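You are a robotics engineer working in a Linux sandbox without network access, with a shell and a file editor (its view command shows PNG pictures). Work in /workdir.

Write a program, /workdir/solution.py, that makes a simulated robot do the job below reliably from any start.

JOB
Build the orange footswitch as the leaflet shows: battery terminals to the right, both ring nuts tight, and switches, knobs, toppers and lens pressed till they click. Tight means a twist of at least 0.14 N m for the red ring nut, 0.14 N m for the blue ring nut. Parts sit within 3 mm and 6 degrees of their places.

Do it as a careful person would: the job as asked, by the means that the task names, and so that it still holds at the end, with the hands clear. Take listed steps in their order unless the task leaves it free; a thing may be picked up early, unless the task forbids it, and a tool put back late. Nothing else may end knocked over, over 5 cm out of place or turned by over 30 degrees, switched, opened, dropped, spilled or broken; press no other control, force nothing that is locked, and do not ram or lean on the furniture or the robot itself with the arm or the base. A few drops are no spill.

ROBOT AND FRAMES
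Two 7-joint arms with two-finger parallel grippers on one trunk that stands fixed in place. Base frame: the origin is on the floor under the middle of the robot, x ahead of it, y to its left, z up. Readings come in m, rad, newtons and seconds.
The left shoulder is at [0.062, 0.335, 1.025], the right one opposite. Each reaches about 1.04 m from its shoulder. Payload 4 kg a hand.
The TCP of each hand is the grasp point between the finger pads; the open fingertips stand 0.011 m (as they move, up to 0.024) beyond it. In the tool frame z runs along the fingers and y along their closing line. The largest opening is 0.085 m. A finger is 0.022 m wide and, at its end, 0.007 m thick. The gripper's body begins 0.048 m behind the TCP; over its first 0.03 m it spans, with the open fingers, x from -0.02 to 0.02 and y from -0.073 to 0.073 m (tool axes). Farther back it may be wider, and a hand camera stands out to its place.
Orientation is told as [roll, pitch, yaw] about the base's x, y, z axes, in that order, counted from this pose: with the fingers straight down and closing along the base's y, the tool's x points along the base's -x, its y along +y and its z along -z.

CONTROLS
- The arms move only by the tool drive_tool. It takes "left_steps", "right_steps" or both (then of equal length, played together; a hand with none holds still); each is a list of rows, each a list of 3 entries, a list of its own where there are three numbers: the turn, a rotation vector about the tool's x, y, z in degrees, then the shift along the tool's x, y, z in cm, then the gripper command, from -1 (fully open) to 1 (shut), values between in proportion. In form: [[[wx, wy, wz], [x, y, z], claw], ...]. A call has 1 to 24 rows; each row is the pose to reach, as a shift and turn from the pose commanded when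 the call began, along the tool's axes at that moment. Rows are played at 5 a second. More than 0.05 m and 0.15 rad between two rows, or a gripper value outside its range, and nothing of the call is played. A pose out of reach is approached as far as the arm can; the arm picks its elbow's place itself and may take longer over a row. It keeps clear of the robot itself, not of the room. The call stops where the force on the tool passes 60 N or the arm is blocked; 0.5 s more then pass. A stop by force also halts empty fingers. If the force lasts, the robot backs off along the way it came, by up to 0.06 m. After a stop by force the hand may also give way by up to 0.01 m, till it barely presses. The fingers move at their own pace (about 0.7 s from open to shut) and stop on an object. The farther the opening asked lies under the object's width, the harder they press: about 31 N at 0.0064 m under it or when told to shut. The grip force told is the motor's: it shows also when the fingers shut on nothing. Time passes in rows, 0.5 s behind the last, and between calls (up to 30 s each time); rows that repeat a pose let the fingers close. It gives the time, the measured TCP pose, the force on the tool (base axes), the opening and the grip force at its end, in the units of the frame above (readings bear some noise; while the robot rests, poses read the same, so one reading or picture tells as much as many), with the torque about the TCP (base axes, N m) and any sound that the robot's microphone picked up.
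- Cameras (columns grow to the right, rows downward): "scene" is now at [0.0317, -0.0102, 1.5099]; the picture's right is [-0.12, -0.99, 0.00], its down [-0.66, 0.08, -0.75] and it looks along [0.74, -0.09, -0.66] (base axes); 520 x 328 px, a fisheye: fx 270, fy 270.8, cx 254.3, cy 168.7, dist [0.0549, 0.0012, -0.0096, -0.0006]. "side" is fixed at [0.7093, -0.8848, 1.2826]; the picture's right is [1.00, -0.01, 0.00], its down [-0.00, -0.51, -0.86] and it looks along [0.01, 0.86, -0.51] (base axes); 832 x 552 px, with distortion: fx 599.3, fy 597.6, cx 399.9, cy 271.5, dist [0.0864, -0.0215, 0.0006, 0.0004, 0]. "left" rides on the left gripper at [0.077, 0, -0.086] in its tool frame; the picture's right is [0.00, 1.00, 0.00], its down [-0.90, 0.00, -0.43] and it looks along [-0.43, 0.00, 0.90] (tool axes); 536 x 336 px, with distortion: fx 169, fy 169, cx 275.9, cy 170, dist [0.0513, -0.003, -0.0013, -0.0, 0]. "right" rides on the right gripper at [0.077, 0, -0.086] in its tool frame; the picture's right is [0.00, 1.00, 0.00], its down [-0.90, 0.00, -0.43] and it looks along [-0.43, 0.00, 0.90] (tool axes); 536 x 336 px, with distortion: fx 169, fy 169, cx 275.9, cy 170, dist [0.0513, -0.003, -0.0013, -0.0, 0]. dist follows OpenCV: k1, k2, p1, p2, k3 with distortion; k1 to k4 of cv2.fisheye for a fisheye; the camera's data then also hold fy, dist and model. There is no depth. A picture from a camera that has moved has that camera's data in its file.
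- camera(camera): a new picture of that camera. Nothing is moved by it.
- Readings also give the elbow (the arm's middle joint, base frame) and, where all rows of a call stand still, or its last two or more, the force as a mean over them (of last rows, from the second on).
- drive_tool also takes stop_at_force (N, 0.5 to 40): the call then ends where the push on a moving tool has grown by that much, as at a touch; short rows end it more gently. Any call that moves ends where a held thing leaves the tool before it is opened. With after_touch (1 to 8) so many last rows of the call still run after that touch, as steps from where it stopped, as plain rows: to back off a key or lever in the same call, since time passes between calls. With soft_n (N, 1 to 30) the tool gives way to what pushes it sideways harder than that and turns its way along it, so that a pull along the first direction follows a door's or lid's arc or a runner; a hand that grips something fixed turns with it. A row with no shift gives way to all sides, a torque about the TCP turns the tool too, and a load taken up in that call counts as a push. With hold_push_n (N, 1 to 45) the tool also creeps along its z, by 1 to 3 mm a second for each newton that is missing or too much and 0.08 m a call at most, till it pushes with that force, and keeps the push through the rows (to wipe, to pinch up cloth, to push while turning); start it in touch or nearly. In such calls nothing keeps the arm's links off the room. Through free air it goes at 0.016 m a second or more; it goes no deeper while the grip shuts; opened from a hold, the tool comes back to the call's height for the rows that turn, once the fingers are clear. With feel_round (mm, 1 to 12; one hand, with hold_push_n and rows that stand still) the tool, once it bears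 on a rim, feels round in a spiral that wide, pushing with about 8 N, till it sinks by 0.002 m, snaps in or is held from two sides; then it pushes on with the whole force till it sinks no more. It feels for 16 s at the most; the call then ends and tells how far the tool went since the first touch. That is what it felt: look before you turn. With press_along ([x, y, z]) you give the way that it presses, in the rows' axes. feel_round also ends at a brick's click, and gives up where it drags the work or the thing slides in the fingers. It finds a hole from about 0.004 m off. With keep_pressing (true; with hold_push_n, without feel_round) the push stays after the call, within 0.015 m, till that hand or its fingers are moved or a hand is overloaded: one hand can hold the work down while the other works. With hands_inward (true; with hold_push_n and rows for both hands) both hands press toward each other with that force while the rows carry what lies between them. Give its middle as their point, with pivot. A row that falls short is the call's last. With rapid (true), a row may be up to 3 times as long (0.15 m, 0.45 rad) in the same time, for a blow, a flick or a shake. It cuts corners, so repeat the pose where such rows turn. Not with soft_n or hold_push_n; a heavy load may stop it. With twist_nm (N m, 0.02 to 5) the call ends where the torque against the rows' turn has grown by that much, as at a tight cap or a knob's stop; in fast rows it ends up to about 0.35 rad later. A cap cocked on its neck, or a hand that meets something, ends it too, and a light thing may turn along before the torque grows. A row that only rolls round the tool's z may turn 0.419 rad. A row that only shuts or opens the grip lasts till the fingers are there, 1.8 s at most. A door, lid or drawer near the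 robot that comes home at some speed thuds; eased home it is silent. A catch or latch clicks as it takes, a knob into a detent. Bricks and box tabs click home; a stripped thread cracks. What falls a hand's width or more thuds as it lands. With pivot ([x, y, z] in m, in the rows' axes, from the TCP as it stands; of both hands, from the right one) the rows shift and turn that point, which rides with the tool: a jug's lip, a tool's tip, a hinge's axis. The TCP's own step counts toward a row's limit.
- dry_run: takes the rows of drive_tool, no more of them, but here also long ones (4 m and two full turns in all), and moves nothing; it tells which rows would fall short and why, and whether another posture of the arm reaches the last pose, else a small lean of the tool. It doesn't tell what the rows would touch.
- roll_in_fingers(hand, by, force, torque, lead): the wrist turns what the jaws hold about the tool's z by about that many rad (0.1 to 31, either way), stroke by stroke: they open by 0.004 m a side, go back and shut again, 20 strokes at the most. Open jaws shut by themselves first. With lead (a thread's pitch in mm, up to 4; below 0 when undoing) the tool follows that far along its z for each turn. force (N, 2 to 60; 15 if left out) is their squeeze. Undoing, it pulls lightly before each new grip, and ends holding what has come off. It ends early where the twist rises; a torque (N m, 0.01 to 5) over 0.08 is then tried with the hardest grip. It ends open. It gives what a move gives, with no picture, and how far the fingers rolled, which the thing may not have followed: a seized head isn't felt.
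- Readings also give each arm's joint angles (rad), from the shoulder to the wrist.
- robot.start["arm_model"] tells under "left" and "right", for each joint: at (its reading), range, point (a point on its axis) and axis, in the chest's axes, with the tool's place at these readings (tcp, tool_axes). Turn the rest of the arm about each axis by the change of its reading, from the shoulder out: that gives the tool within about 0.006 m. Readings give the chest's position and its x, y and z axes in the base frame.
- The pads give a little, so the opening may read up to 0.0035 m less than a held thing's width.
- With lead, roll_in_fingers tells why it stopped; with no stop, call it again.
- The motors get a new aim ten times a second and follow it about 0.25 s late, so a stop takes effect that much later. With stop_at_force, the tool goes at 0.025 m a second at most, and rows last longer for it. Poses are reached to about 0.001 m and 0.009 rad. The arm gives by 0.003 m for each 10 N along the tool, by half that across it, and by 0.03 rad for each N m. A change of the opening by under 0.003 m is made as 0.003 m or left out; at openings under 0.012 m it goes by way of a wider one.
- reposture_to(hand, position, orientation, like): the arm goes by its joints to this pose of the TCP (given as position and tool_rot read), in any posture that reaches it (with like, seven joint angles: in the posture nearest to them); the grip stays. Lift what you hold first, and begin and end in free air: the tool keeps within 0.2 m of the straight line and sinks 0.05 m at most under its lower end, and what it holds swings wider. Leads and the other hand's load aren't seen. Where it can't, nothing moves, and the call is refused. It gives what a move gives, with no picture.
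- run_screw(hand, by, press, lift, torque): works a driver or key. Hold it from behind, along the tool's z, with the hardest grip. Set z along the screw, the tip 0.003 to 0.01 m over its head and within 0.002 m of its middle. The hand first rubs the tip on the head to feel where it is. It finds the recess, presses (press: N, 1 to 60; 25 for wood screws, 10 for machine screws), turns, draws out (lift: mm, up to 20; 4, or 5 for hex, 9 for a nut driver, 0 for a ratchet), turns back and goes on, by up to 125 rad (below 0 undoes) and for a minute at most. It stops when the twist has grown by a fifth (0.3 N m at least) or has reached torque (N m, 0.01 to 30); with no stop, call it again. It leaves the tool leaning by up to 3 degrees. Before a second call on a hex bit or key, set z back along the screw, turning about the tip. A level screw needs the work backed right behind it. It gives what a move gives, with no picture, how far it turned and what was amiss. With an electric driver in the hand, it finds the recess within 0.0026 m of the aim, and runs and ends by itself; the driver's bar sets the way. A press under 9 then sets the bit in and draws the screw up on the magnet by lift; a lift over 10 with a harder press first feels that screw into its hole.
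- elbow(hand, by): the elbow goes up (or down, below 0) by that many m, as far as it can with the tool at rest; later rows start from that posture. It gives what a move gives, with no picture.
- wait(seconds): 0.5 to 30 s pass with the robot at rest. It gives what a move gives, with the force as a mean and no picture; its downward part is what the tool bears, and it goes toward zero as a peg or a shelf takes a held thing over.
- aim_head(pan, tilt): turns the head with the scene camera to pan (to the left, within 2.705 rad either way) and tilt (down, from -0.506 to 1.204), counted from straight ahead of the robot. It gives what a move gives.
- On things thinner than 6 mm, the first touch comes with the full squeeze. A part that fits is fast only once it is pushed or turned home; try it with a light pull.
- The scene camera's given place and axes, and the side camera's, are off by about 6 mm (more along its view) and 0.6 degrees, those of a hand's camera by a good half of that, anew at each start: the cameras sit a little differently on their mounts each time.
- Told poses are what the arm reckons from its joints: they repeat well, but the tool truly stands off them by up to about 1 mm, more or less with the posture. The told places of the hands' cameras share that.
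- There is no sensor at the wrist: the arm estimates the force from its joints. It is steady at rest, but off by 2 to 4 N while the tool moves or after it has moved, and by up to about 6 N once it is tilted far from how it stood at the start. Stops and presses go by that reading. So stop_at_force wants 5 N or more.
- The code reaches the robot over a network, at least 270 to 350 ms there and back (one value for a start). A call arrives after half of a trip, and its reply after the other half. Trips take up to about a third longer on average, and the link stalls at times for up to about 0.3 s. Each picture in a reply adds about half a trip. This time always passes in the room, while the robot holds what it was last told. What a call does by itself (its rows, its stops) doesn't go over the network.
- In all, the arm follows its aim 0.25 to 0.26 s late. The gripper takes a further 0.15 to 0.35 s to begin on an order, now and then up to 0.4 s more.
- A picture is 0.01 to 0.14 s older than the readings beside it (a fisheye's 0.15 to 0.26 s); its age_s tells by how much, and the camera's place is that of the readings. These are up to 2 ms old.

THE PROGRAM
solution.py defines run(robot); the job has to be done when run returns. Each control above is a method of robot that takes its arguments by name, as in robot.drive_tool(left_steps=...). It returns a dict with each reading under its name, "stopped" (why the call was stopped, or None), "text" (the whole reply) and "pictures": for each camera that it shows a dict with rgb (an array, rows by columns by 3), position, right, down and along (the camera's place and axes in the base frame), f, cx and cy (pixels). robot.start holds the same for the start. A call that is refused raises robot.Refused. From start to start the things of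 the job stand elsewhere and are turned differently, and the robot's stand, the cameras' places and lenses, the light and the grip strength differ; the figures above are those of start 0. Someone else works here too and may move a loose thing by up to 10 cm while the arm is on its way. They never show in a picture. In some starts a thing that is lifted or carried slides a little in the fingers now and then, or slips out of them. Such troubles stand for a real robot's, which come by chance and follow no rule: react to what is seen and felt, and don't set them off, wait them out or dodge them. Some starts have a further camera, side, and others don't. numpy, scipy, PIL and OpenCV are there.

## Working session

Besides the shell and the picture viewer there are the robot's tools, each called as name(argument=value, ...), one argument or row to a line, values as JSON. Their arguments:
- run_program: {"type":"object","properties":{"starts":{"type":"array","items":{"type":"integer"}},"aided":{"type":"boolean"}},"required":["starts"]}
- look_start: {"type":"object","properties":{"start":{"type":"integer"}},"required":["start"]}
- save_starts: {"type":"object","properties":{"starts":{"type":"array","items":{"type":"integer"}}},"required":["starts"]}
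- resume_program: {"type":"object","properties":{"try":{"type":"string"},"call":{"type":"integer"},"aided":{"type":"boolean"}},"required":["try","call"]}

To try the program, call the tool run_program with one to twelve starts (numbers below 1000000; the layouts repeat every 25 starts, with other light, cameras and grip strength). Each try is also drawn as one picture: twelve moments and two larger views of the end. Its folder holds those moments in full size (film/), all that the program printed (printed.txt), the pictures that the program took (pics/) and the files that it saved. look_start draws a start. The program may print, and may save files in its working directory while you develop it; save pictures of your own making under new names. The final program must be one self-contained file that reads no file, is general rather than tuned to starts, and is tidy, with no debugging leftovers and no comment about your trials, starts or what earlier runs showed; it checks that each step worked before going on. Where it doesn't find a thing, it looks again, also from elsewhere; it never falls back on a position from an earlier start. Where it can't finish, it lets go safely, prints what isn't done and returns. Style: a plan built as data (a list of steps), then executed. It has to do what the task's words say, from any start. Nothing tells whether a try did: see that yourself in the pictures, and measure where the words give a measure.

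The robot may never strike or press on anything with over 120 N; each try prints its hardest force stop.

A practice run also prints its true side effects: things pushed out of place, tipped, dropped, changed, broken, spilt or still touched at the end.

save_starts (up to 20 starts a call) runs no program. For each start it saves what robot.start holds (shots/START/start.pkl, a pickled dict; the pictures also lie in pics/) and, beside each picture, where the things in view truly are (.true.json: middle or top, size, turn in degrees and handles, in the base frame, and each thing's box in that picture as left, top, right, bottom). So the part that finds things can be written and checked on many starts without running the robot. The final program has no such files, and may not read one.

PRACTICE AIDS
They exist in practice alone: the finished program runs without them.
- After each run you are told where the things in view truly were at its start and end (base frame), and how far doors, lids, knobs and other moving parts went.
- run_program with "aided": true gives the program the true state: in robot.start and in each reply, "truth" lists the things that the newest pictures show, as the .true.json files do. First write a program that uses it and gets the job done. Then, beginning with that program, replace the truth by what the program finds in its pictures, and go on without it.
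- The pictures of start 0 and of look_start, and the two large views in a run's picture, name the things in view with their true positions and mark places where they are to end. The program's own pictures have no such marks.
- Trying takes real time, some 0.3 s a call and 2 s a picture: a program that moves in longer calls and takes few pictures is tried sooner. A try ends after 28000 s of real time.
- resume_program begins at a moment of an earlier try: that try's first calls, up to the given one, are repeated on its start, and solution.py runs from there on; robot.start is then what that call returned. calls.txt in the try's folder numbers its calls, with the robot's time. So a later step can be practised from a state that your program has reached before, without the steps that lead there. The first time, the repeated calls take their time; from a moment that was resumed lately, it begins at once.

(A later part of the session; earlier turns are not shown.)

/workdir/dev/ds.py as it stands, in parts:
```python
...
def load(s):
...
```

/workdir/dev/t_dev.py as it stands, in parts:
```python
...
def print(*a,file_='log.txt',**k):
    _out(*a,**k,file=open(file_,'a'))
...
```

run_program(
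  starts=[10013,10014,10015,10016,10017,10018,10019,10020,10021,10022,10023,10024],
)

```text
start 10013: the program ran to its end; ended at 1547 s after 601 calls; force stops 0; side effects: none; picture: runs/032_start10013/film.png
truly, at the start (base frame, m): green battery middle [0.772, 0.333, 0.765], turned 162.0 degrees; nylon washer middle [0.786, -0.24, 0.766], turned -90.0 degrees; nylon washer middle [0.786, -0.32, 0.766], turned -90.0 degrees; circuit card middle [0.681, 0.16, 0.781], turned -90.0 degrees; orange cover middle [0.842, -0.004, 0.775], turned 125.0 degrees; red stomp switch middle [0.721, 0.31, 0.782], turned -90.0 degrees; red ring nut middle [0.69, -0.246, 0.761], turned -174.0 degrees; red switch topper middle [0.673, -0.198, 0.763], turned 26.0 degrees; blue stomp switch middle [0.665, 0.34, 0.767], turned 146.0 degrees; blue ring nut middle [0.693, -0.331, 0.761], turned 29.0 degrees; blue switch topper middle [0.575, -0.309, 0.763], turned 73.0 degrees; fluted knob middle [0.792, -0.364, 0.766], turned 92.0 degrees; fluted knob middle [0.734, -0.393, 0.766], turned 152.0 degrees; fluted knob middle [0.64, -0.414, 0.766], turned -10.0 degrees; yellow lens middle [0.611, -0.377, 0.763], turned 59.0 degrees; footswitch plate middle [0.696, -0.05, 0.772], turned -90.0 degrees
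truly, at the end (base frame, m): green battery middle [0.698, -0.049, 0.769], turned -90.0 degrees; nylon washer middle [0.697, -0.118, 0.801], turned -80.0 degrees; nylon washer middle [0.696, 0.019, 0.801], turned -119.0 degrees; circuit card middle [0.698, -0.05, 0.797], turned -90.0 degrees; orange cover middle [0.697, -0.049, 0.78], turned -90.0 degrees; red stomp switch middle [0.697, 0.018, 0.798], turned -90.0 degrees; red ring nut middle [0.697, 0.018, 0.807], turned -145.0 degrees; red switch topper middle [0.697, 0.018, 0.821], turned 34.0 degrees; blue stomp switch middle [0.697, -0.118, 0.798], turned 0.0 degrees; blue ring nut middle [0.697, -0.118, 0.807], turned 52.0 degrees; blue switch topper middle [0.697, -0.118, 0.821], turned 89.0 degrees; fluted knob middle [0.706, -0.078, 0.81], turned 42.0 degrees; fluted knob middle [0.706, -0.022, 0.81], turned -174.0 degrees; fluted knob middle [0.706, -0.05, 0.81], turned -32.0 degrees; yellow lens middle [0.683, -0.05, 0.807], turned 85.0 degrees; teal t-shirt middle [0.684, 0.491, 0.789], its own corners (two of the hem, then the upper outer ends) [[0.692, 0.398, 0.748], [0.665, 0.502, 0.747], [0.813, 0.411, 0.757], [0.624, 0.422, 0.746]], the middle of its top edge [0.716, 0.602, 0.75], 12% lying open
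Setback with the card: the card slipped in the fingers
The footswitch is built.

start 10014: the program ran to its end; ended at 3578 s after 1565 calls; force stops 0; side effects: none; picture: runs/032_start10014/film.png
truly, at the start (base frame, m): green battery middle [0.786, 0.255, 0.765], turned -90.0 degrees; nylon washer middle [0.786, -0.29, 0.766], turned -90.0 degrees; nylon washer middle [0.786, -0.37, 0.766], turned -90.0 degrees; circuit card middle [0.681, 0.11, 0.781], turned -90.0 degrees; orange cover middle [0.839, -0.008, 0.774], turned -85.0 degrees; red stomp switch middle [0.747, 0.318, 0.76], turned 90.0 degrees; red ring nut middle [0.698, -0.251, 0.761], turned -7.0 degrees; red switch topper middle [0.626, -0.334, 0.763], turned -170.0 degrees; blue stomp switch middle [0.616, 0.272, 0.767], turned -134.0 degrees; blue ring nut middle [0.733, -0.366, 0.761], turned 110.0 degrees; blue switch topper middle [0.605, -0.39, 0.763], turned 49.0 degrees; fluted knob middle [0.84, -0.509, 0.754], turned -88.0 degrees; fluted knob middle [0.703, -0.419, 0.766], turned 41.0 degrees; fluted knob middle [0.682, -0.475, 0.766], turned 87.0 degrees; yellow lens middle [0.661, -0.422, 0.763], turned 98.0 degrees; folded teal t-shirt middle [0.707, -0.683, 0.774], turned -89.0 degrees
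truly, at the end (base frame, m): green battery middle [0.698, -0.1, 0.769], turned -90.0 degrees; nylon washer middle [0.697, -0.032, 0.801], turned 8.0 degrees; nylon washer middle [0.698, -0.168, 0.801], turned 15.0 degrees; circuit card middle [0.697, -0.099, 0.797], turned -90.0 degrees; orange cover middle [0.697, -0.1, 0.78], turned -90.0 degrees; red stomp switch middle [0.697, -0.032, 0.798], turned 180.0 degrees; red ring nut middle [0.697, -0.032, 0.807], turned 8.0 degrees; red switch topper middle [0.626, -0.334, 0.763], turned -170.0 degrees; blue stomp switch middle [0.697, -0.168, 0.798], turned 0.0 degrees; blue ring nut middle [0.697, -0.168, 0.807], turned 126.0 degrees; blue switch topper middle [0.605, -0.39, 0.763], turned 49.0 degrees; fluted knob middle [0.837, -0.484, 0.754], turned 95.0 degrees; fluted knob middle [0.705, -0.071, 0.81], turned 58.0 degrees; fluted knob middle [0.705, -0.099, 0.81], turned 89.0 degrees; yellow lens middle [0.661, -0.422, 0.763], turned 98.0 degrees; teal t-shirt middle [0.684, 0.441, 0.789], its own corners (two of the hem, then the upper outer ends) [[0.692, 0.348, 0.748], [0.665, 0.452, 0.747], [0.813, 0.361, 0.757], [0.624, 0.372, 0.746]], the middle of its top edge [0.716, 0.552, 0.75], 12% lying open
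Setback with the battery: the battery slipped in the fingers
Setback with the knob: the fingers met something at the knob
Setback with the knob: the knob isn't to be made out
Setback with the knob: the knob isn't to be made out
Setback with the knob: the knob isn't to be made out
Setback with the knob: the knob isn't to be made out
Setback with the knob: the knob isn't to be made out
Setback with the knob: the knob isn't to be made out
Setback with the knob: the fingers met something at the knob
Not done: press the knob, press the red topper, press the blue topper, press the lens

start 10015: the program ran to its end; ended at 1829 s after 704 calls; force stops 0; side effects: none; picture: runs/032_start10015/film.png
truly, at the start (base frame, m): green battery middle [0.758, 0.283, 0.765], turned -162.0 degrees; nylon washer middle [0.786, -0.29, 0.766], turned -90.0 degrees; nylon washer middle [0.786, -0.37, 0.766], turned -90.0 degrees; circuit card middle [0.681, 0.11, 0.781], turned -90.0 degrees; orange cover middle [0.84, 0.0, 0.774], turned 100.0 degrees; red stomp switch middle [0.667, 0.317, 0.755], turned 157.0 degrees; red ring nut middle [0.718, -0.275, 0.761], turned 55.0 degrees; red switch topper middle [0.64, -0.243, 0.763], turned -32.0 degrees; blue stomp switch middle [0.61, 0.231, 0.767], turned -42.0 degrees; blue ring nut middle [0.735, -0.338, 0.761], turned -176.0 degrees; blue switch topper middle [0.604, -0.35, 0.763], turned -92.0 degrees; fluted knob middle [0.803, -0.448, 0.766], turned 69.0 degrees; fluted knob middle [0.749, -0.429, 0.766], turned -157.0 degrees; fluted knob middle [0.697, -0.426, 0.766], turned -125.0 degrees; yellow lens middle [0.652, -0.487, 0.763], turned 26.0 degrees; footswitch plate middle [0.696, -0.1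, 0.772], turned -90.0 degrees
truly, at the end (base frame, m): green battery middle [0.697, -0.099, 0.769], turned -90.0 degrees; nylon washer middle [0.697, -0.168, 0.801], turned -4.0 degrees; nylon washer middle [0.697, -0.032, 0.801], turned -57.0 degrees; circuit card middle [0.698, -0.099, 0.797], turned -90.0 degrees; orange cover middle [0.697, -0.099, 0.78], turned -90.0 degrees; red stomp switch middle [0.697, -0.031, 0.798], turned -180.0 degrees; red ring nut middle [0.697, -0.031, 0.807], turned 75.0 degrees; red switch topper middle [0.697, -0.031, 0.821], turned -12.0 degrees; blue stomp switch middle [0.697, -0.167, 0.798], turned 0.0 degrees; blue ring nut middle [0.697, -0.167, 0.807], turned -159.0 degrees; blue switch topper middle [0.697, -0.167, 0.821], turned -75.0 degrees; fluted knob middle [0.706, -0.071, 0.81], turned 59.0 degrees; fluted knob middle [0.706, -0.099, 0.81], turned -152.0 degrees; fluted knob middle [0.706, -0.127, 0.81], turned -119.0 degrees; yellow lens middle [0.683, -0.099, 0.807], turned 124.0 degrees; teal t-shirt middle [0.683, 0.44, 0.785], its own corners (two of the hem, then the upper outer ends) [[0.694, 0.346, 0.747], [0.664, 0.453, 0.747], [0.813, 0.362, 0.757], [0.624, 0.373, 0.746]], the middle of its top edge [0.716, 0.552, 0.75], 12% lying open
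Setback with the card: the card slipped in the fingers
Setback with the card: the card slipped in the fingers
The footswitch is built.

start 10016: the program ran to its end; ended at 1481 s after 573 calls; force stops 0; side effects: none; picture: runs/032_start10016/film.png
truly, at the start (base frame, m): green battery middle [0.786, 0.305, 0.765], turned -90.0 degrees; nylon washer middle [0.786, -0.24, 0.766], turned -90.0 degrees; nylon washer middle [0.786, -0.32, 0.766], turned -90.0 degrees; circuit card middle [0.681, 0.16, 0.781], turned -90.0 degrees; orange cover middle [0.856, 0.192, 0.774], turned -35.0 degrees; red stomp switch middle [0.737, 0.343, 0.767], turned 106.0 degrees; red ring nut middle [0.73, -0.289, 0.761], turned 70.0 degrees; red switch topper middle [0.597, -0.202, 0.763], turned -160.0 degrees; blue stomp switch middle [0.572, 0.364, 0.759], turned 160.0 degrees; blue ring nut middle [0.677, -0.356, 0.761], turned 29.0 degrees; blue switch topper middle [0.553, -0.355, 0.763], turned 157.0 degrees; fluted knob middle [0.796, -0.41, 0.766], turned -90.0 degrees; fluted knob middle [0.745, -0.4, 0.766], turned -83.0 degrees; fluted knob middle [0.686, -0.41, 0.766], turned -90.0 degrees; yellow lens middle [0.623, -0.384, 0.763], turned -176.0 degrees; footswitch plate middle [0.696, -0.05, 0.772], turned -90.0 degrees
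truly, at the end (base frame, m): green battery middle [0.697, -0.049, 0.769], turned -90.0 degrees; nylon washer middle [0.697, 0.018, 0.801], turned -68.0 degrees; nylon washer middle [0.697, -0.118, 0.801], turned -88.0 degrees; circuit card middle [0.698, -0.05, 0.797], turned -90.0 degrees; orange cover middle [0.697, -0.05, 0.78], turned -90.0 degrees; red stomp switch middle [0.697, 0.018, 0.798], turned 90.0 degrees; red ring nut middle [0.697, 0.018, 0.807], turned 102.0 degrees; red switch topper middle [0.697, 0.018, 0.821], turned -151.0 degrees; blue stomp switch middle [0.697, -0.118, 0.798], turned 90.0 degrees; blue ring nut middle [0.697, -0.118, 0.807], turned 55.0 degrees; blue switch topper middle [0.697, -0.118, 0.821], turned -146.0 degrees; fluted knob middle [0.706, -0.022, 0.81], turned -28.0 degrees; fluted knob middle [0.706, -0.05, 0.81], turned 79.0 degrees; fluted knob middle [0.706, -0.078, 0.81], turned -50.0 degrees; yellow lens middle [0.683, -0.05, 0.807], turned -93.0 degrees; teal t-shirt middle [0.684, 0.491, 0.789], its own corners (two of the hem, then the upper outer ends) [[0.692, 0.398, 0.748], [0.665, 0.502, 0.747], [0.813, 0.411, 0.757], [0.624, 0.422, 0.746]], the middle of its top edge [0.716, 0.602, 0.75], 12% lying open
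The footswitch is built.

start 10017: the program ran to its end; ended at 1478 s after 552 calls; force stops 0; side effects: none; picture: runs/032_start10017/film.png
truly, at the start (base frame, m): green battery middle [0.786, 0.305, 0.765], turned -90.0 degrees; nylon washer middle [0.786, -0.24, 0.766], turned -90.0 degrees; nylon washer middle [0.786, -0.32, 0.766], turned -90.0 degrees; circuit card middle [0.681, 0.16, 0.781], turned -90.0 degrees; orange cover middle [0.871, 0.17, 0.772], turned 135.0 degrees; red stomp switch middle [0.721, 0.31, 0.782], turned -90.0 degrees; red ring nut middle [0.744, -0.197, 0.761], turned 143.0 degrees; red switch topper middle [0.591, -0.256, 0.763], turned 162.0 degrees; blue stomp switch middle [0.681, 0.344, 0.767], turned 126.0 degrees; blue ring nut middle [0.673, -0.363, 0.761], turned 136.0 degrees; blue switch topper middle [0.587, -0.308, 0.763], turned 156.0 degrees; fluted knob middle [0.796, -0.41, 0.766], turned -90.0 degrees; fluted knob middle [0.741, -0.41, 0.766], turned -90.0 degrees; fluted knob middle [0.686, -0.41, 0.766], turned -90.0 degrees; yellow lens middle [0.56, -0.386, 0.763], turned 133.0 degrees; footswitch plate middle [0.696, -0.05, 0.772], turned -90.0 degrees
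truly, at the end (base frame, m): green battery middle [0.697, -0.051, 0.769], turned -90.0 degrees; nylon washer middle [0.696, -0.119, 0.801], turned -66.0 degrees; nylon washer middle [0.697, 0.017, 0.801], turned -36.0 degrees; circuit card middle [0.698, -0.051, 0.797], turned -90.0 degrees; orange cover middle [0.697, -0.051, 0.78], turned -90.0 degrees; red stomp switch middle [0.697, 0.017, 0.798], turned -90.0 degrees; red ring nut middle [0.697, 0.017, 0.807], turned 162.0 degrees; red switch topper middle [0.697, 0.017, 0.821], turned 166.0 degrees; blue stomp switch middle [0.697, -0.119, 0.798], turned 1.0 degrees; blue ring nut middle [0.697, -0.119, 0.807], turned 158.0 degrees; blue switch topper middle [0.697, -0.119, 0.821], turned -176.0 degrees; fluted knob middle [0.705, -0.079, 0.81], turned 0.0 degrees; fluted knob middle [0.706, -0.051, 0.81], turned 171.0 degrees; fluted knob middle [0.706, -0.023, 0.81], turned -101.0 degrees; yellow lens middle [0.683, -0.051, 0.807], turned 170.0 degrees; teal t-shirt middle [0.684, 0.491, 0.789], its own corners (two of the hem, then the upper outer ends) [[0.692, 0.398, 0.748], [0.665, 0.502, 0.747], [0.813, 0.411, 0.757], [0.624, 0.422, 0.746]], the middle of its top edge [0.716, 0.602, 0.75], 12% lying open
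Setback with the battery: the fingers met something at the battery
The footswitch is built.

start 10018: the program ran to its end; ended at 1506 s after 579 calls; force stops 0; side effects: none; picture: runs/032_start10018/film.png
truly, at the start (base frame, m): green battery middle [0.804, 0.33, 0.765], turned -125.0 degrees; nylon washer middle [0.786, -0.24, 0.766], turned -90.0 degrees; nylon washer middle [0.786, -0.32, 0.766], turned -90.0 degrees; circuit card middle [0.681, 0.16, 0.781], turned -90.0 degrees; orange cover middle [0.848, 0.021, 0.773], turned -108.0 degrees; red stomp switch middle [0.654, 0.302, 0.767], turned -180.0 degrees; red ring nut middle [0.736, -0.273, 0.761], turned -33.0 degrees; red switch topper middle [0.586, -0.205, 0.763], turned -14.0 degrees; blue stomp switch middle [0.574, 0.247, 0.767], turned 120.0 degrees; blue ring nut middle [0.721, -0.32, 0.761], turned -90.0 degrees; blue switch topper middle [0.676, -0.298, 0.763], turned -28.0 degrees; fluted knob middle [0.759, -0.375, 0.766], turned 37.0 degrees; fluted knob middle [0.715, -0.405, 0.766], turned -39.0 degrees; fluted knob middle [0.572, -0.374, 0.766], turned -126.0 degrees; yellow lens middle [0.532, -0.405, 0.751], turned 119.0 degrees; footswitch plate middle [0.696, -0.05, 0.772], turned -90.0 degrees
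truly, at the end (base frame, m): green battery middle [0.697, -0.049, 0.769], turned -90.0 degrees; nylon washer middle [0.697, 0.018, 0.801], turned -76.0 degrees; nylon washer middle [0.696, -0.117, 0.801], turned -136.0 degrees; circuit card middle [0.697, -0.05, 0.797], turned -90.0 degrees; orange cover middle [0.697, -0.049, 0.78], turned -90.0 degrees; red stomp switch middle [0.697, 0.019, 0.798], turned 90.0 degrees; red ring nut middle [0.697, 0.019, 0.807], turned -8.0 degrees; red switch topper middle [0.697, 0.019, 0.821], turned 3.0 degrees; blue stomp switch middle [0.697, -0.117, 0.798], turned 0.0 degrees; blue ring nut middle [0.697, -0.117, 0.807], turned -67.0 degrees; blue switch topper middle [0.697, -0.117, 0.821], turned -2.0 degrees; fluted knob middle [0.705, -0.05, 0.81], turned -79.0 degrees; fluted knob middle [0.705, -0.078, 0.81], turned -19.0 degrees; fluted knob middle [0.705, -0.022, 0.81], turned -93.0 degrees; yellow lens middle [0.682, -0.05, 0.807], turned -159.0 degrees; teal t-shirt middle [0.683, 0.492, 0.789], its own corners (two of the hem, then the upper outer ends) [[0.692, 0.398, 0.748], [0.664, 0.502, 0.747], [0.812, 0.411, 0.757], [0.624, 0.423, 0.746]], the middle of its top edge [0.716, 0.602, 0.75], 12% lying open
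The footswitch is built.

start 10019: the program ran to its end; ended at 1560 s after 591 calls; force stops 0; side effects: none; picture: runs/032_start10019/film.png
truly, at the start (base frame, m): green battery middle [0.769, 0.346, 0.765], turned 114.0 degrees; nylon washer middle [0.786, -0.24, 0.766], turned -90.0 degrees; nylon washer middle [0.786, -0.32, 0.766], turned -90.0 degrees; circuit card middle [0.681, 0.16, 0.781], turned -90.0 degrees; orange cover middle [0.86, 0.147, 0.764], turned -90.0 degrees; red stomp switch middle [0.64, 0.348, 0.767], turned 107.0 degrees; red ring nut middle [0.7, -0.235, 0.761], turned -173.0 degrees; red switch topper middle [0.612, -0.259, 0.763], turned -165.0 degrees; blue stomp switch middle [0.583, 0.331, 0.767], turned -22.0 degrees; blue ring nut middle [0.716, -0.296, 0.761], turned 122.0 degrees; blue switch topper middle [0.549, -0.291, 0.763], turned -62.0 degrees; fluted knob middle [0.796, -0.372, 0.766], turned 8.0 degrees; fluted knob middle [0.725, -0.359, 0.766], turned -138.0 degrees; fluted knob middle [0.686, -0.41, 0.766], turned -90.0 degrees; yellow lens middle [0.587, -0.355, 0.763], turned -40.0 degrees; footswitch plate middle [0.696, -0.05, 0.772], turned -90.0 degrees
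truly, at the end (base frame, m): green battery middle [0.697, -0.05, 0.769], turned -90.0 degrees; nylon washer middle [0.696, -0.118, 0.801], turned -89.0 degrees; nylon washer middle [0.698, 0.017, 0.801], turned -119.0 degrees; circuit card middle [0.698, -0.051, 0.797], turned -90.0 degrees; orange cover middle [0.697, -0.051, 0.78], turned -90.0 degrees; red stomp switch middle [0.697, 0.017, 0.798], turned 90.0 degrees; red ring nut middle [0.697, 0.017, 0.807], turned -149.0 degrees; red switch topper middle [0.697, 0.017, 0.821], turned -149.0 degrees; blue stomp switch middle [0.697, -0.119, 0.798], turned 0.0 degrees; blue ring nut middle [0.697, -0.119, 0.807], turned 127.0 degrees; blue switch topper middle [0.697, -0.119, 0.821], turned -50.0 degrees; fluted knob middle [0.706, -0.023, 0.81], turned 37.0 degrees; fluted knob middle [0.706, -0.051, 0.81], turned 38.0 degrees; fluted knob middle [0.706, -0.079, 0.81], turned -48.0 degrees; yellow lens middle [0.683, -0.051, 0.807], turned -22.0 degrees; teal t-shirt middle [0.684, 0.491, 0.789], its own corners (two of the hem, then the upper outer ends) [[0.692, 0.398, 0.748], [0.665, 0.502, 0.747], [0.813, 0.411, 0.757], [0.624, 0.422, 0.746]], the middle of its top edge [0.716, 0.602, 0.75], 12% lying open
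The footswitch is built.

start 10020: the program ran to its end; ended at 1865 s after 737 calls; force stops 0; side effects: none; picture: runs/032_start10020/film.png
truly, at the start (base frame, m): green battery middle [0.845, 0.303, 0.758], turned 89.0 degrees; nylon washer middle [0.786, -0.24, 0.766], turned -90.0 degrees; nylon washer middle [0.786, -0.32, 0.766], turned -90.0 degrees; circuit card middle [0.681, 0.16, 0.781], turned -90.0 degrees; orange cover middle [0.837, 0.012, 0.775], turned 116.0 degrees; red stomp switch middle [0.793, 0.361, 0.759], turned 147.0 degrees; red ring nut middle [0.721, -0.24, 0.761], turned -90.0 degrees; red switch topper middle [0.507, -0.246, 0.751], turned -28.0 degrees; blue stomp switch middle [0.641, 0.348, 0.767], turned 108.0 degrees; blue ring nut middle [0.73, -0.291, 0.761], turned -139.0 degrees; blue switch topper middle [0.691, -0.373, 0.763], turned 92.0 degrees; fluted knob middle [0.79, -0.396, 0.766], turned 148.0 degrees; fluted knob middle [0.707, -0.421, 0.766], turned 72.0 degrees; fluted knob middle [0.62, -0.389, 0.766], turned -54.0 degrees; yellow lens middle [0.531, -0.34, 0.751], turned -102.0 degrees
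truly, at the end (base frame, m): green battery middle [0.698, -0.049, 0.769], turned -90.0 degrees; nylon washer middle [0.697, -0.117, 0.801], turned -150.0 degrees; nylon washer middle [0.697, 0.018, 0.801], turned -20.0 degrees; circuit card middle [0.698, -0.05, 0.797], turned -90.0 degrees; orange cover middle [0.697, -0.049, 0.78], turned -90.0 degrees; red stomp switch middle [0.697, 0.019, 0.798], turned -179.0 degrees; red ring nut middle [0.697, 0.019, 0.807], turned -78.0 degrees; red switch topper middle [0.697, 0.019, 0.821], turned 174.0 degrees; blue stomp switch middle [0.697, -0.117, 0.798], turned 90.0 degrees; blue ring nut middle [0.697, -0.117, 0.807], turned -128.0 degrees; blue switch topper middle [0.697, -0.117, 0.821], turned 110.0 degrees; fluted knob middle [0.706, -0.05, 0.81], turned -156.0 degrees; fluted knob middle [0.706, -0.078, 0.81], turned 113.0 degrees; fluted knob middle [0.706, -0.022, 0.81], turned -24.0 degrees; yellow lens middle [0.683, -0.05, 0.807], turned -173.0 degrees; teal t-shirt middle [0.684, 0.491, 0.789], its own corners (two of the hem, then the upper outer ends) [[0.692, 0.398, 0.748], [0.665, 0.502, 0.747], [0.813, 0.411, 0.757], [0.624, 0.422, 0.746]], the middle of its top edge [0.716, 0.602, 0.75], 12% lying open
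The footswitch is built.

start 10021: the program ran to its end; ended at 1680 s after 646 calls; force stops 0; side effects: none; picture: runs/032_start10021/film.png
truly, at the start (base frame, m): green battery middle [0.815, 0.34, 0.765], turned 25.0 degrees; nylon washer middle [0.786, -0.24, 0.766], turned -90.0 degrees; nylon washer middle [0.786, -0.32, 0.766], turned -90.0 degrees; circuit card middle [0.681, 0.16, 0.781], turned -90.0 degrees; orange cover middle [0.6, 0.075, 0.776], turned -93.0 degrees; red stomp switch middle [0.71, 0.373, 0.755], turned 80.0 degrees; red ring nut middle [0.723, -0.186, 0.761], turned -35.0 degrees; red switch topper middle [0.624, -0.246, 0.763], turned -42.0 degrees; blue stomp switch middle [0.583, 0.321, 0.767], turned 7.0 degrees; blue ring nut middle [0.718, -0.279, 0.761], turned -29.0 degrees; blue switch topper middle [0.548, -0.271, 0.763], turned -103.0 degrees; fluted knob middle [0.773, -0.414, 0.766], turned -165.0 degrees; fluted knob middle [0.674, -0.407, 0.766], turned 52.0 degrees; fluted knob middle [0.591, -0.419, 0.766], turned -170.0 degrees; yellow lens middle [0.568, -0.368, 0.763], turned 153.0 degrees; footswitch plate middle [0.696, -0.05, 0.772], turned -90.0 degrees
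truly, at the end (base frame, m): green battery middle [0.697, -0.051, 0.769], turned -90.0 degrees; nylon washer middle [0.696, 0.017, 0.801], turned -68.0 degrees; nylon washer middle [0.697, -0.119, 0.801], turned 10.0 degrees; circuit card middle [0.696, -0.051, 0.797], turned -90.0 degrees; orange cover middle [0.697, -0.051, 0.78], turned -90.0 degrees; red stomp switch middle [0.697, 0.017, 0.798], turned 90.0 degrees; red ring nut middle [0.697, 0.017, 0.807], turned -7.0 degrees; red switch topper middle [0.697, 0.017, 0.821], turned -35.0 degrees; blue stomp switch middle [0.697, -0.119, 0.798], turned 90.0 degrees; blue ring nut middle [0.697, -0.119, 0.807], turned -17.0 degrees; blue switch topper middle [0.697, -0.119, 0.821], turned 79.0 degrees; fluted knob middle [0.704, -0.023, 0.81], turned -173.0 degrees; fluted knob middle [0.704, -0.079, 0.81], turned 81.0 degrees; fluted knob middle [0.704, -0.051, 0.81], turned 156.0 degrees; yellow lens middle [0.681, -0.051, 0.807], turned 174.0 degrees; teal t-shirt middle [0.683, 0.492, 0.789], its own corners (two of the hem, then the upper outer ends) [[0.692, 0.398, 0.748], [0.664, 0.502, 0.747], [0.813, 0.411, 0.757], [0.624, 0.423, 0.746]], the middle of its top edge [0.716, 0.602, 0.75], 12% lying open
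Setback with the knob: the knob doesn't go onto its seat
The footswitch is built.

start 10022: the program ran to its end; ended at 1834 s after 726 calls; force stops 0; side effects: none; picture: runs/032_start10022/film.png
truly, at the start (base frame, m): green battery middle [0.815, 0.301, 0.765], turned -11.0 degrees; nylon washer middle [0.786, -0.24, 0.766], turned -90.0 degrees; nylon washer middle [0.786, -0.32, 0.766], turned -90.0 degrees; circuit card middle [0.681, 0.16, 0.781], turned -90.0 degrees; orange cover middle [0.847, 0.173, 0.772], turned 92.0 degrees; red stomp switch middle [0.739, 0.338, 0.767], turned 31.0 degrees; red ring nut middle [0.677, -0.193, 0.761], turned 31.0 degrees; red switch topper middle [0.563, -0.276, 0.763], turned -171.0 degrees; blue stomp switch middle [0.6, 0.36, 0.761], turned 161.0 degrees; blue ring nut middle [0.604, -0.318, 0.761], turned 127.0 degrees; blue switch topper middle [0.505, -0.348, 0.751], turned -3.0 degrees; fluted knob middle [0.778, -0.36, 0.766], turned 33.0 degrees; fluted knob middle [0.726, -0.36, 0.766], turned -80.0 degrees; fluted knob middle [0.66, -0.368, 0.766], turned 43.0 degrees; yellow lens middle [0.516, -0.377, 0.752], turned -170.0 degrees; footswitch plate middle [0.696, -0.05, 0.772], turned -90.0 degrees
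truly, at the end (base frame, m): green battery middle [0.698, -0.05, 0.769], turned -90.0 degrees; nylon washer middle [0.697, 0.017, 0.801], turned -67.0 degrees; nylon washer middle [0.697, -0.119, 0.801], turned -148.0 degrees; circuit card middle [0.696, -0.051, 0.797], turned -90.0 degrees; orange cover middle [0.697, -0.051, 0.78], turned -90.0 degrees; red stomp switch middle [0.697, 0.018, 0.798], turned 180.0 degrees; red ring nut middle [0.697, 0.018, 0.807], turned 49.0 degrees; red switch topper middle [0.697, 0.018, 0.821], turned -149.0 degrees; blue stomp switch middle [0.697, -0.118, 0.798], turned 90.0 degrees; blue ring nut middle [0.697, -0.118, 0.807], turned 160.0 degrees; blue switch topper middle [0.697, -0.118, 0.821], turned 33.0 degrees; fluted knob middle [0.704, -0.023, 0.81], turned 28.0 degrees; fluted knob middle [0.704, -0.051, 0.81], turned 171.0 degrees; fluted knob middle [0.704, -0.079, 0.81], turned 132.0 degrees; yellow lens middle [0.681, -0.051, 0.807], turned -23.0 degrees; teal t-shirt middle [0.684, 0.491, 0.789], its own corners (two of the hem, then the upper outer ends) [[0.692, 0.398, 0.748], [0.665, 0.502, 0.747], [0.813, 0.411, 0.757], [0.624, 0.422, 0.746]], the middle of its top edge [0.716, 0.602, 0.75], 12% lying open
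The footswitch is built.

start 10023: the program ran to its end; ended at 1510 s after 556 calls; force stops 0; side effects: none; picture: runs/032_start10023/film.png
truly, at the start (base frame, m): green battery middle [0.772, 0.381, 0.765], turned -3.0 degrees; nylon washer middle [0.786, -0.14, 0.766], turned -90.0 degrees; nylon washer middle [0.786, -0.22, 0.766], turned -90.0 degrees; circuit card middle [0.681, 0.26, 0.781], turned -90.0 degrees; orange cover middle [0.822, 0.199, 0.776], turned -99.0 degrees; red stomp switch middle [0.693, 0.479, 0.755], turned 92.0 degrees; red ring nut middle [0.674, -0.104, 0.761], turned -169.0 degrees; red switch topper middle [0.62, -0.064, 0.763], turned -114.0 degrees; blue stomp switch middle [0.569, 0.39, 0.767], turned -85.0 degrees; blue ring nut middle [0.674, -0.239, 0.761], turned 164.0 degrees; blue switch topper middle [0.598, -0.163, 0.763], turned -39.0 degrees; fluted knob middle [0.8, -0.278, 0.766], turned -103.0 degrees; fluted knob middle [0.722, -0.291, 0.766], turned -48.0 degrees; fluted knob middle [0.592, -0.303, 0.766], turned -49.0 degrees; yellow lens middle [0.557, -0.306, 0.763], turned -90.0 degrees; footswitch plate middle [0.696, 0.05, 0.772], turned -90.0 degrees
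truly, at the end (base frame, m): green battery middle [0.697, 0.05, 0.769], turned -90.0 degrees; nylon washer middle [0.697, -0.018, 0.801], turned -136.0 degrees; nylon washer middle [0.698, 0.118, 0.801], turned -50.0 degrees; circuit card middle [0.698, 0.049, 0.797], turned -90.0 degrees; orange cover middle [0.698, 0.05, 0.78], turned -90.0 degrees; red stomp switch middle [0.697, 0.117, 0.798], turned -90.0 degrees; red ring nut middle [0.697, 0.117, 0.807], turned -150.0 degrees; red switch topper middle [0.697, 0.117, 0.821], turned -117.0 degrees; blue stomp switch middle [0.697, -0.019, 0.798], turned 0.0 degrees; blue ring nut middle [0.697, -0.019, 0.807], turned -169.0 degrees; blue switch topper middle [0.697, -0.019, 0.821], turned -36.0 degrees; fluted knob middle [0.706, 0.077, 0.81], turned -75.0 degrees; fluted knob middle [0.706, 0.021, 0.81], turned 41.0 degrees; fluted knob middle [0.706, 0.049, 0.81], turned -99.0 degrees; yellow lens middle [0.683, 0.049, 0.807], turned -75.0 degrees; teal t-shirt middle [0.684, 0.588, 0.784], its own corners (two of the hem, then the upper outer ends) [[0.695, 0.491, 0.749], [0.664, 0.603, 0.747], [0.813, 0.512, 0.757], [0.623, 0.522, 0.746]], the middle of its top edge [0.716, 0.702, 0.749], 12% lying open
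The footswitch is built.

start 10024: the program ran to its end; ended at 1679 s after 635 calls; force stops 0; side effects: none; picture: runs/032_start10024/film.png
truly, at the start (base frame, m): green battery middle [0.742, 0.363, 0.761], turned 37.0 degrees; nylon washer middle [0.786, -0.24, 0.766], turned -90.0 degrees; nylon washer middle [0.786, -0.32, 0.766], turned -90.0 degrees; circuit card middle [0.681, 0.16, 0.781], turned -90.0 degrees; orange cover middle [0.881, 0.006, 0.764], turned 105.0 degrees; red stomp switch middle [0.671, 0.334, 0.767], turned -128.0 degrees; red ring nut middle [0.7, -0.231, 0.761], turned 51.0 degrees; red switch topper middle [0.566, -0.258, 0.763], turned -180.0 degrees; blue stomp switch middle [0.56, 0.287, 0.767], turned -145.0 degrees; blue ring nut middle [0.721, -0.32, 0.761], turned -90.0 degrees; blue switch topper middle [0.625, -0.345, 0.763], turned -12.0 degrees; fluted knob middle [0.808, -0.373, 0.766], turned 158.0 degrees; fluted knob middle [0.722, -0.366, 0.766], turned 115.0 degrees; fluted knob middle [0.686, -0.41, 0.766], turned -90.0 degrees; yellow lens middle [0.608, -0.383, 0.763], turned -91.0 degrees; footswitch plate middle [0.696, -0.05, 0.772], turned -90.0 degrees
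truly, at the end (base frame, m): green battery middle [0.696, -0.049, 0.769], turned -90.0 degrees; nylon washer middle [0.696, 0.019, 0.801], turned -72.0 degrees; nylon washer middle [0.695, -0.117, 0.801], turned -147.0 degrees; circuit card middle [0.696, -0.049, 0.797], turned -90.0 degrees; orange cover middle [0.696, -0.049, 0.78], turned -90.0 degrees; red stomp switch middle [0.696, 0.019, 0.798], turned 90.0 degrees; red ring nut middle [0.696, 0.019, 0.807], turned 79.0 degrees; red switch topper middle [0.696, 0.019, 0.821], turned -153.0 degrees; blue stomp switch middle [0.696, -0.117, 0.798], turned 1.0 degrees; blue ring nut middle [0.696, -0.117, 0.807], turned -76.0 degrees; blue switch topper middle [0.696, -0.117, 0.821], turned 2.0 degrees; fluted knob middle [0.704, -0.021, 0.81], turned -170.0 degrees; fluted knob middle [0.704, -0.077, 0.81], turned 113.0 degrees; fluted knob middle [0.704, -0.049, 0.81], turned -112.0 degrees; yellow lens middle [0.681, -0.049, 0.807], turned -54.0 degrees; teal t-shirt middle [0.684, 0.491, 0.789], its own corners (two of the hem, then the upper outer ends) [[0.692, 0.398, 0.748], [0.665, 0.502, 0.747], [0.813, 0.411, 0.757], [0.624, 0.422, 0.746]], the middle of its top edge [0.716, 0.602, 0.75], 12% lying open
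Setback with the cover: the cover doesn't go onto its seat
The footswitch is built.
```

```bash
cd /workdir/dev; cat pv.py; cd ../runs/032_start10014; python3 - <<'E'
import json,glob,numpy as np,re
out=[]
for f in glob.glob('pics/*.json'):
    j=json.load(open(f));n=int(re.findall(r'(\d+)_',f)[0])
    if ('left' in f or 'right' in f) and 'position' in j:
        p=np.array(j['position']);A=np.array([j['right'],j['down'],j['along']]).T
        L=np.arcsin(.4303);M=np.array([[0,1,0],[-np.cos(L),0,-np.sin(L)],[-np.sin(L),0,np.cos(L)]]).T
        R=A@M.T;t=p-R@[.077,0,-.0864];out.append((n,f[5:],t.round(3),R[:,2].round(2),p.round(3)))
out.sort(key=lambda x:x[0])
for o in out:
    if 480<o[0]<760: print(*o[1:])
E
```

```text
# pv.py RUNFOLDER from to [crop] : contact sheet of a clean run's pictures
import glob,json,re,cv2,sys,numpy as np
from PIL import Image
d='/workdir/runs/'+sys.argv[1];a,b=int(sys.argv[2]),int(sys.argv[3])
fs=sorted(glob.glob(d+'/pics/*.png'),key=lambda f:int(re.findall(r'\d+',f)[-1]))
ims=[]
for f in fs:
    n=int(re.findall(r'\d+',f)[-1])
    if a<=n<=b and ('left' in f or 'right' in f):
        im=np.array(Image.open(f).convert('RGB'))
        im=cv2.resize(im[80:290,171:381],(315,315),interpolation=cv2.INTER_CUBIC) if len(sys.argv)>4 else im.copy()
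        ims.append(cv2.putText(im,f.split('/')[-1][:-4],(3,14),0,.5,(255,255,0),1))
w=5 if len(sys.argv)>4 else 3
ims+=[ims[0]*0]*(-len(ims)%w)
Image.fromarray(np.vstack([np.hstack(ims[i:i+w]) for i in range(0,len(ims),w)])).save('/workdir/dev/a.png')
482_right.json [ 0.78  -0.319  0.807] [ 0.34 -0.   -0.94] [ 0.732 -0.244  0.881]
485_right.json [ 0.784 -0.29   0.809] [ 0.12  0.03 -0.99] [ 0.847 -0.274  0.905]
491_right.json [ 0.698 -0.034  0.888] [-0.06  0.11 -0.99] [0.665 0.024 0.983]
498_right.json [ 0.698 -0.036  0.829] [ 0. -0. -1.] [0.66  0.031 0.915]
500_right.json [ 0.782 -0.372  0.793] [-0. -0. -1.] [ 0.849 -0.333  0.879]
502_right.json [ 0.78  -0.399  0.807] [ 0.35  0.   -0.94] [ 0.732 -0.325  0.881]
504_right.json [ 0.784 -0.37   0.809] [ 0.12  0.02 -0.99] [ 0.849 -0.358  0.904]
511_right.json [ 0.699 -0.17   0.887] [-0.06  0.1  -0.99] [ 0.666 -0.112  0.982]
519_right.json [ 0.699 -0.173  0.829] [ 0. -0. -1.] [ 0.661 -0.106  0.915]
521_right.json [ 0.7   -0.255  0.789] [ 0.  0. -1.] [ 0.68  -0.181  0.876]
526_right.json [ 0.698 -0.246  0.788] [ 0. -0. -1.] [ 0.698 -0.323  0.875]
528_right.json [ 0.698 -0.251  0.808] [ 0.  0. -1.] [ 0.715 -0.326  0.894]
534_right.json [ 0.699 -0.032  0.895] [-0.    0.01 -1.  ] [ 0.737 -0.1    0.98 ]
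541_right.json [ 0.694 -0.029  0.841] [-0. -0. -1.] [ 0.733 -0.095  0.927]
544_right.json [ 0.697 -0.032  0.86 ] [ 0. -0. -1.] [0.707 0.045 0.946]
579_right.json [ 0.73  -0.369  0.788] [ 0.01  0.   -1.  ] [ 0.784 -0.315  0.875]
582_right.json [ 0.731 -0.362  0.788] [-0. -0. -1.] [ 0.77  -0.429  0.875]
584_right.json [ 0.733 -0.366  0.808] [ 0.01 -0.   -1.  ] [ 0.779 -0.427  0.894]
590_right.json [ 0.697 -0.168  0.894] [ 0. -0. -1.] [ 0.764 -0.206  0.98 ]
596_right.json [ 0.693 -0.166  0.841] [ 0. -0. -1.] [ 0.759 -0.204  0.928]
598_right.json [ 0.697 -0.168  0.86 ] [ 0.  0. -1.] [ 0.721 -0.095  0.947]
632_right.json [ 0.7   -0.422  0.794] [ 0.  0. -1.] [ 0.755 -0.368  0.881]
634_right.json [ 0.701 -0.415  0.794] [ 0. -0. -1.] [ 0.74  -0.481  0.88 ]
636_right.json [ 0.703 -0.419  0.811] [ 0. -0. -1.] [ 0.746 -0.483  0.897]
643_right.json [ 0.705 -0.071  0.887] [ 0.  0. -1.] [ 0.759 -0.126  0.973]
657_right.json [ 0.68  -0.479  0.794] [-0. -0. -1.] [ 0.719 -0.412  0.88 ]
662_right.json [ 0.68  -0.471  0.793] [ 0. -0. -1.] [ 0.718 -0.537  0.88 ]
664_right.json [ 0.683 -0.477  0.812] [-0.07  0.1  -0.99] [ 0.731 -0.55   0.889]
670_right.json [ 0.706 -0.103  0.889] [-0.06  0.11 -0.99] [ 0.75  -0.178  0.965]
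678_right.json [ 0.841 -0.483  0.797] [ 0.34 -0.   -0.94] [ 0.775 -0.549  0.866]
683_right.json [ 0.825 -0.494  0.81 ] [ 0.34 -0.   -0.94] [ 0.814 -0.42   0.898]
686_right.json [ 0.815 -0.485  0.805] [ 0.34  0.   -0.94] [ 0.804 -0.559  0.892]
689_right.json [ 0.832 -0.502  0.813] [ 0.34 -0.   -0.94] [ 0.865 -0.464  0.917]
691_right.json [ 0.834 -0.525  0.81 ] [ 0.36  0.26 -0.9 ] [ 0.874 -0.554  0.914]
697_right.json [ 0.703 -0.153  0.812] [ 0.02 -0.02 -1.  ] [ 0.756 -0.098  0.898]
699_right.json [ 0.762 -0.298  0.872] [ 0.   -0.01 -1.  ] [ 0.762 -0.221  0.958]
703_right.json [ 0.623 -0.386  0.877] [ 0.01 -0.01 -1.  ] [ 0.623 -0.309  0.963]
705_right.json [ 0.755 -0.476  0.876] [-0.  0. -1.] [ 0.755 -0.399  0.963]
707_right.json [ 0.643 -0.567  0.876] [-0.  0. -1.] [ 0.643 -0.49   0.962]
710_left.json [ 0.687 -0.046  0.823] [ 0.35 -0.   -0.94] [ 0.675 -0.12   0.911]
712_left.json [0.733 0.106 0.876] [-0.  0. -1.] [0.733 0.029 0.962]
714_left.json [0.622 0.187 0.876] [ 0.  0. -1.] [0.622 0.11  0.963]
716_left.json [0.763 0.276 0.876] [ 0.  0. -1.] [0.763 0.199 0.962]
718_left.json [0.642 0.366 0.876] [ 0.  0. -1.] [0.642 0.289 0.963]
720_left.json [0.487 0.01  0.782] [ 0.  0. -1.] [ 0.448 -0.056  0.869]
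723_left.json [0.48  0.009 0.782] [-0.   -0.01 -1.  ] [ 0.547 -0.029  0.869]
725_left.json [0.481 0.009 0.785] [ 0. -0. -1.] [ 0.535 -0.044  0.872]
729_left.json [0.488 0.009 0.785] [ 0. -0. -1.] [ 0.433 -0.045  0.872]
731_left.json [0.555 0.065 0.785] [ 0. -0. -1.] [ 0.575 -0.01   0.871]
736_right.json [ 0.551 -0.1    0.784] [ 0. -0. -1.] [ 0.628 -0.1    0.871]
738_right.json [ 0.48  -0.07   0.782] [ 0. -0. -1.] [ 0.554 -0.05   0.869]
740_right.json [ 0.486 -0.074  0.782] [ 0. -0. -1.] [0.466 0.001 0.869]
745_right.json [ 0.485 -0.061  0.782] [ 0. -0. -1.] [ 0.505 -0.136  0.868]
749_right.json [ 0.484 -0.062  0.785] [ 0.   -0.01 -1.  ] [ 0.522 -0.128  0.872]
753_right.json [ 0.482 -0.068  0.785] [-0. -0. -1.] [ 0.549 -0.029  0.871]
755_right.json [ 0.551 -0.1    0.785] [ 0. -0. -1.] [ 0.628 -0.1    0.872]
757_right.json [ 0.48  -0.309  0.782] [ 0.  0. -1.] [ 0.546 -0.348  0.869]
```

```bash
cd /workdir/dev; python3 pv.py 032_start10014 678 725; sed -n 689,698p ../runs/032_start10014/calls.txt
```

```text
689 1786.4 s drive_tool
690 1786.8 s camera
691 1790.9 s drive_tool
692 1792.4 s elbow
693 1793.5 s drive_tool
694 1793.8 s camera
695 1797.0 s drive_tool
696 1797.3 s camera
697 1800.8 s drive_tool
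698 1801.3 s camera
```

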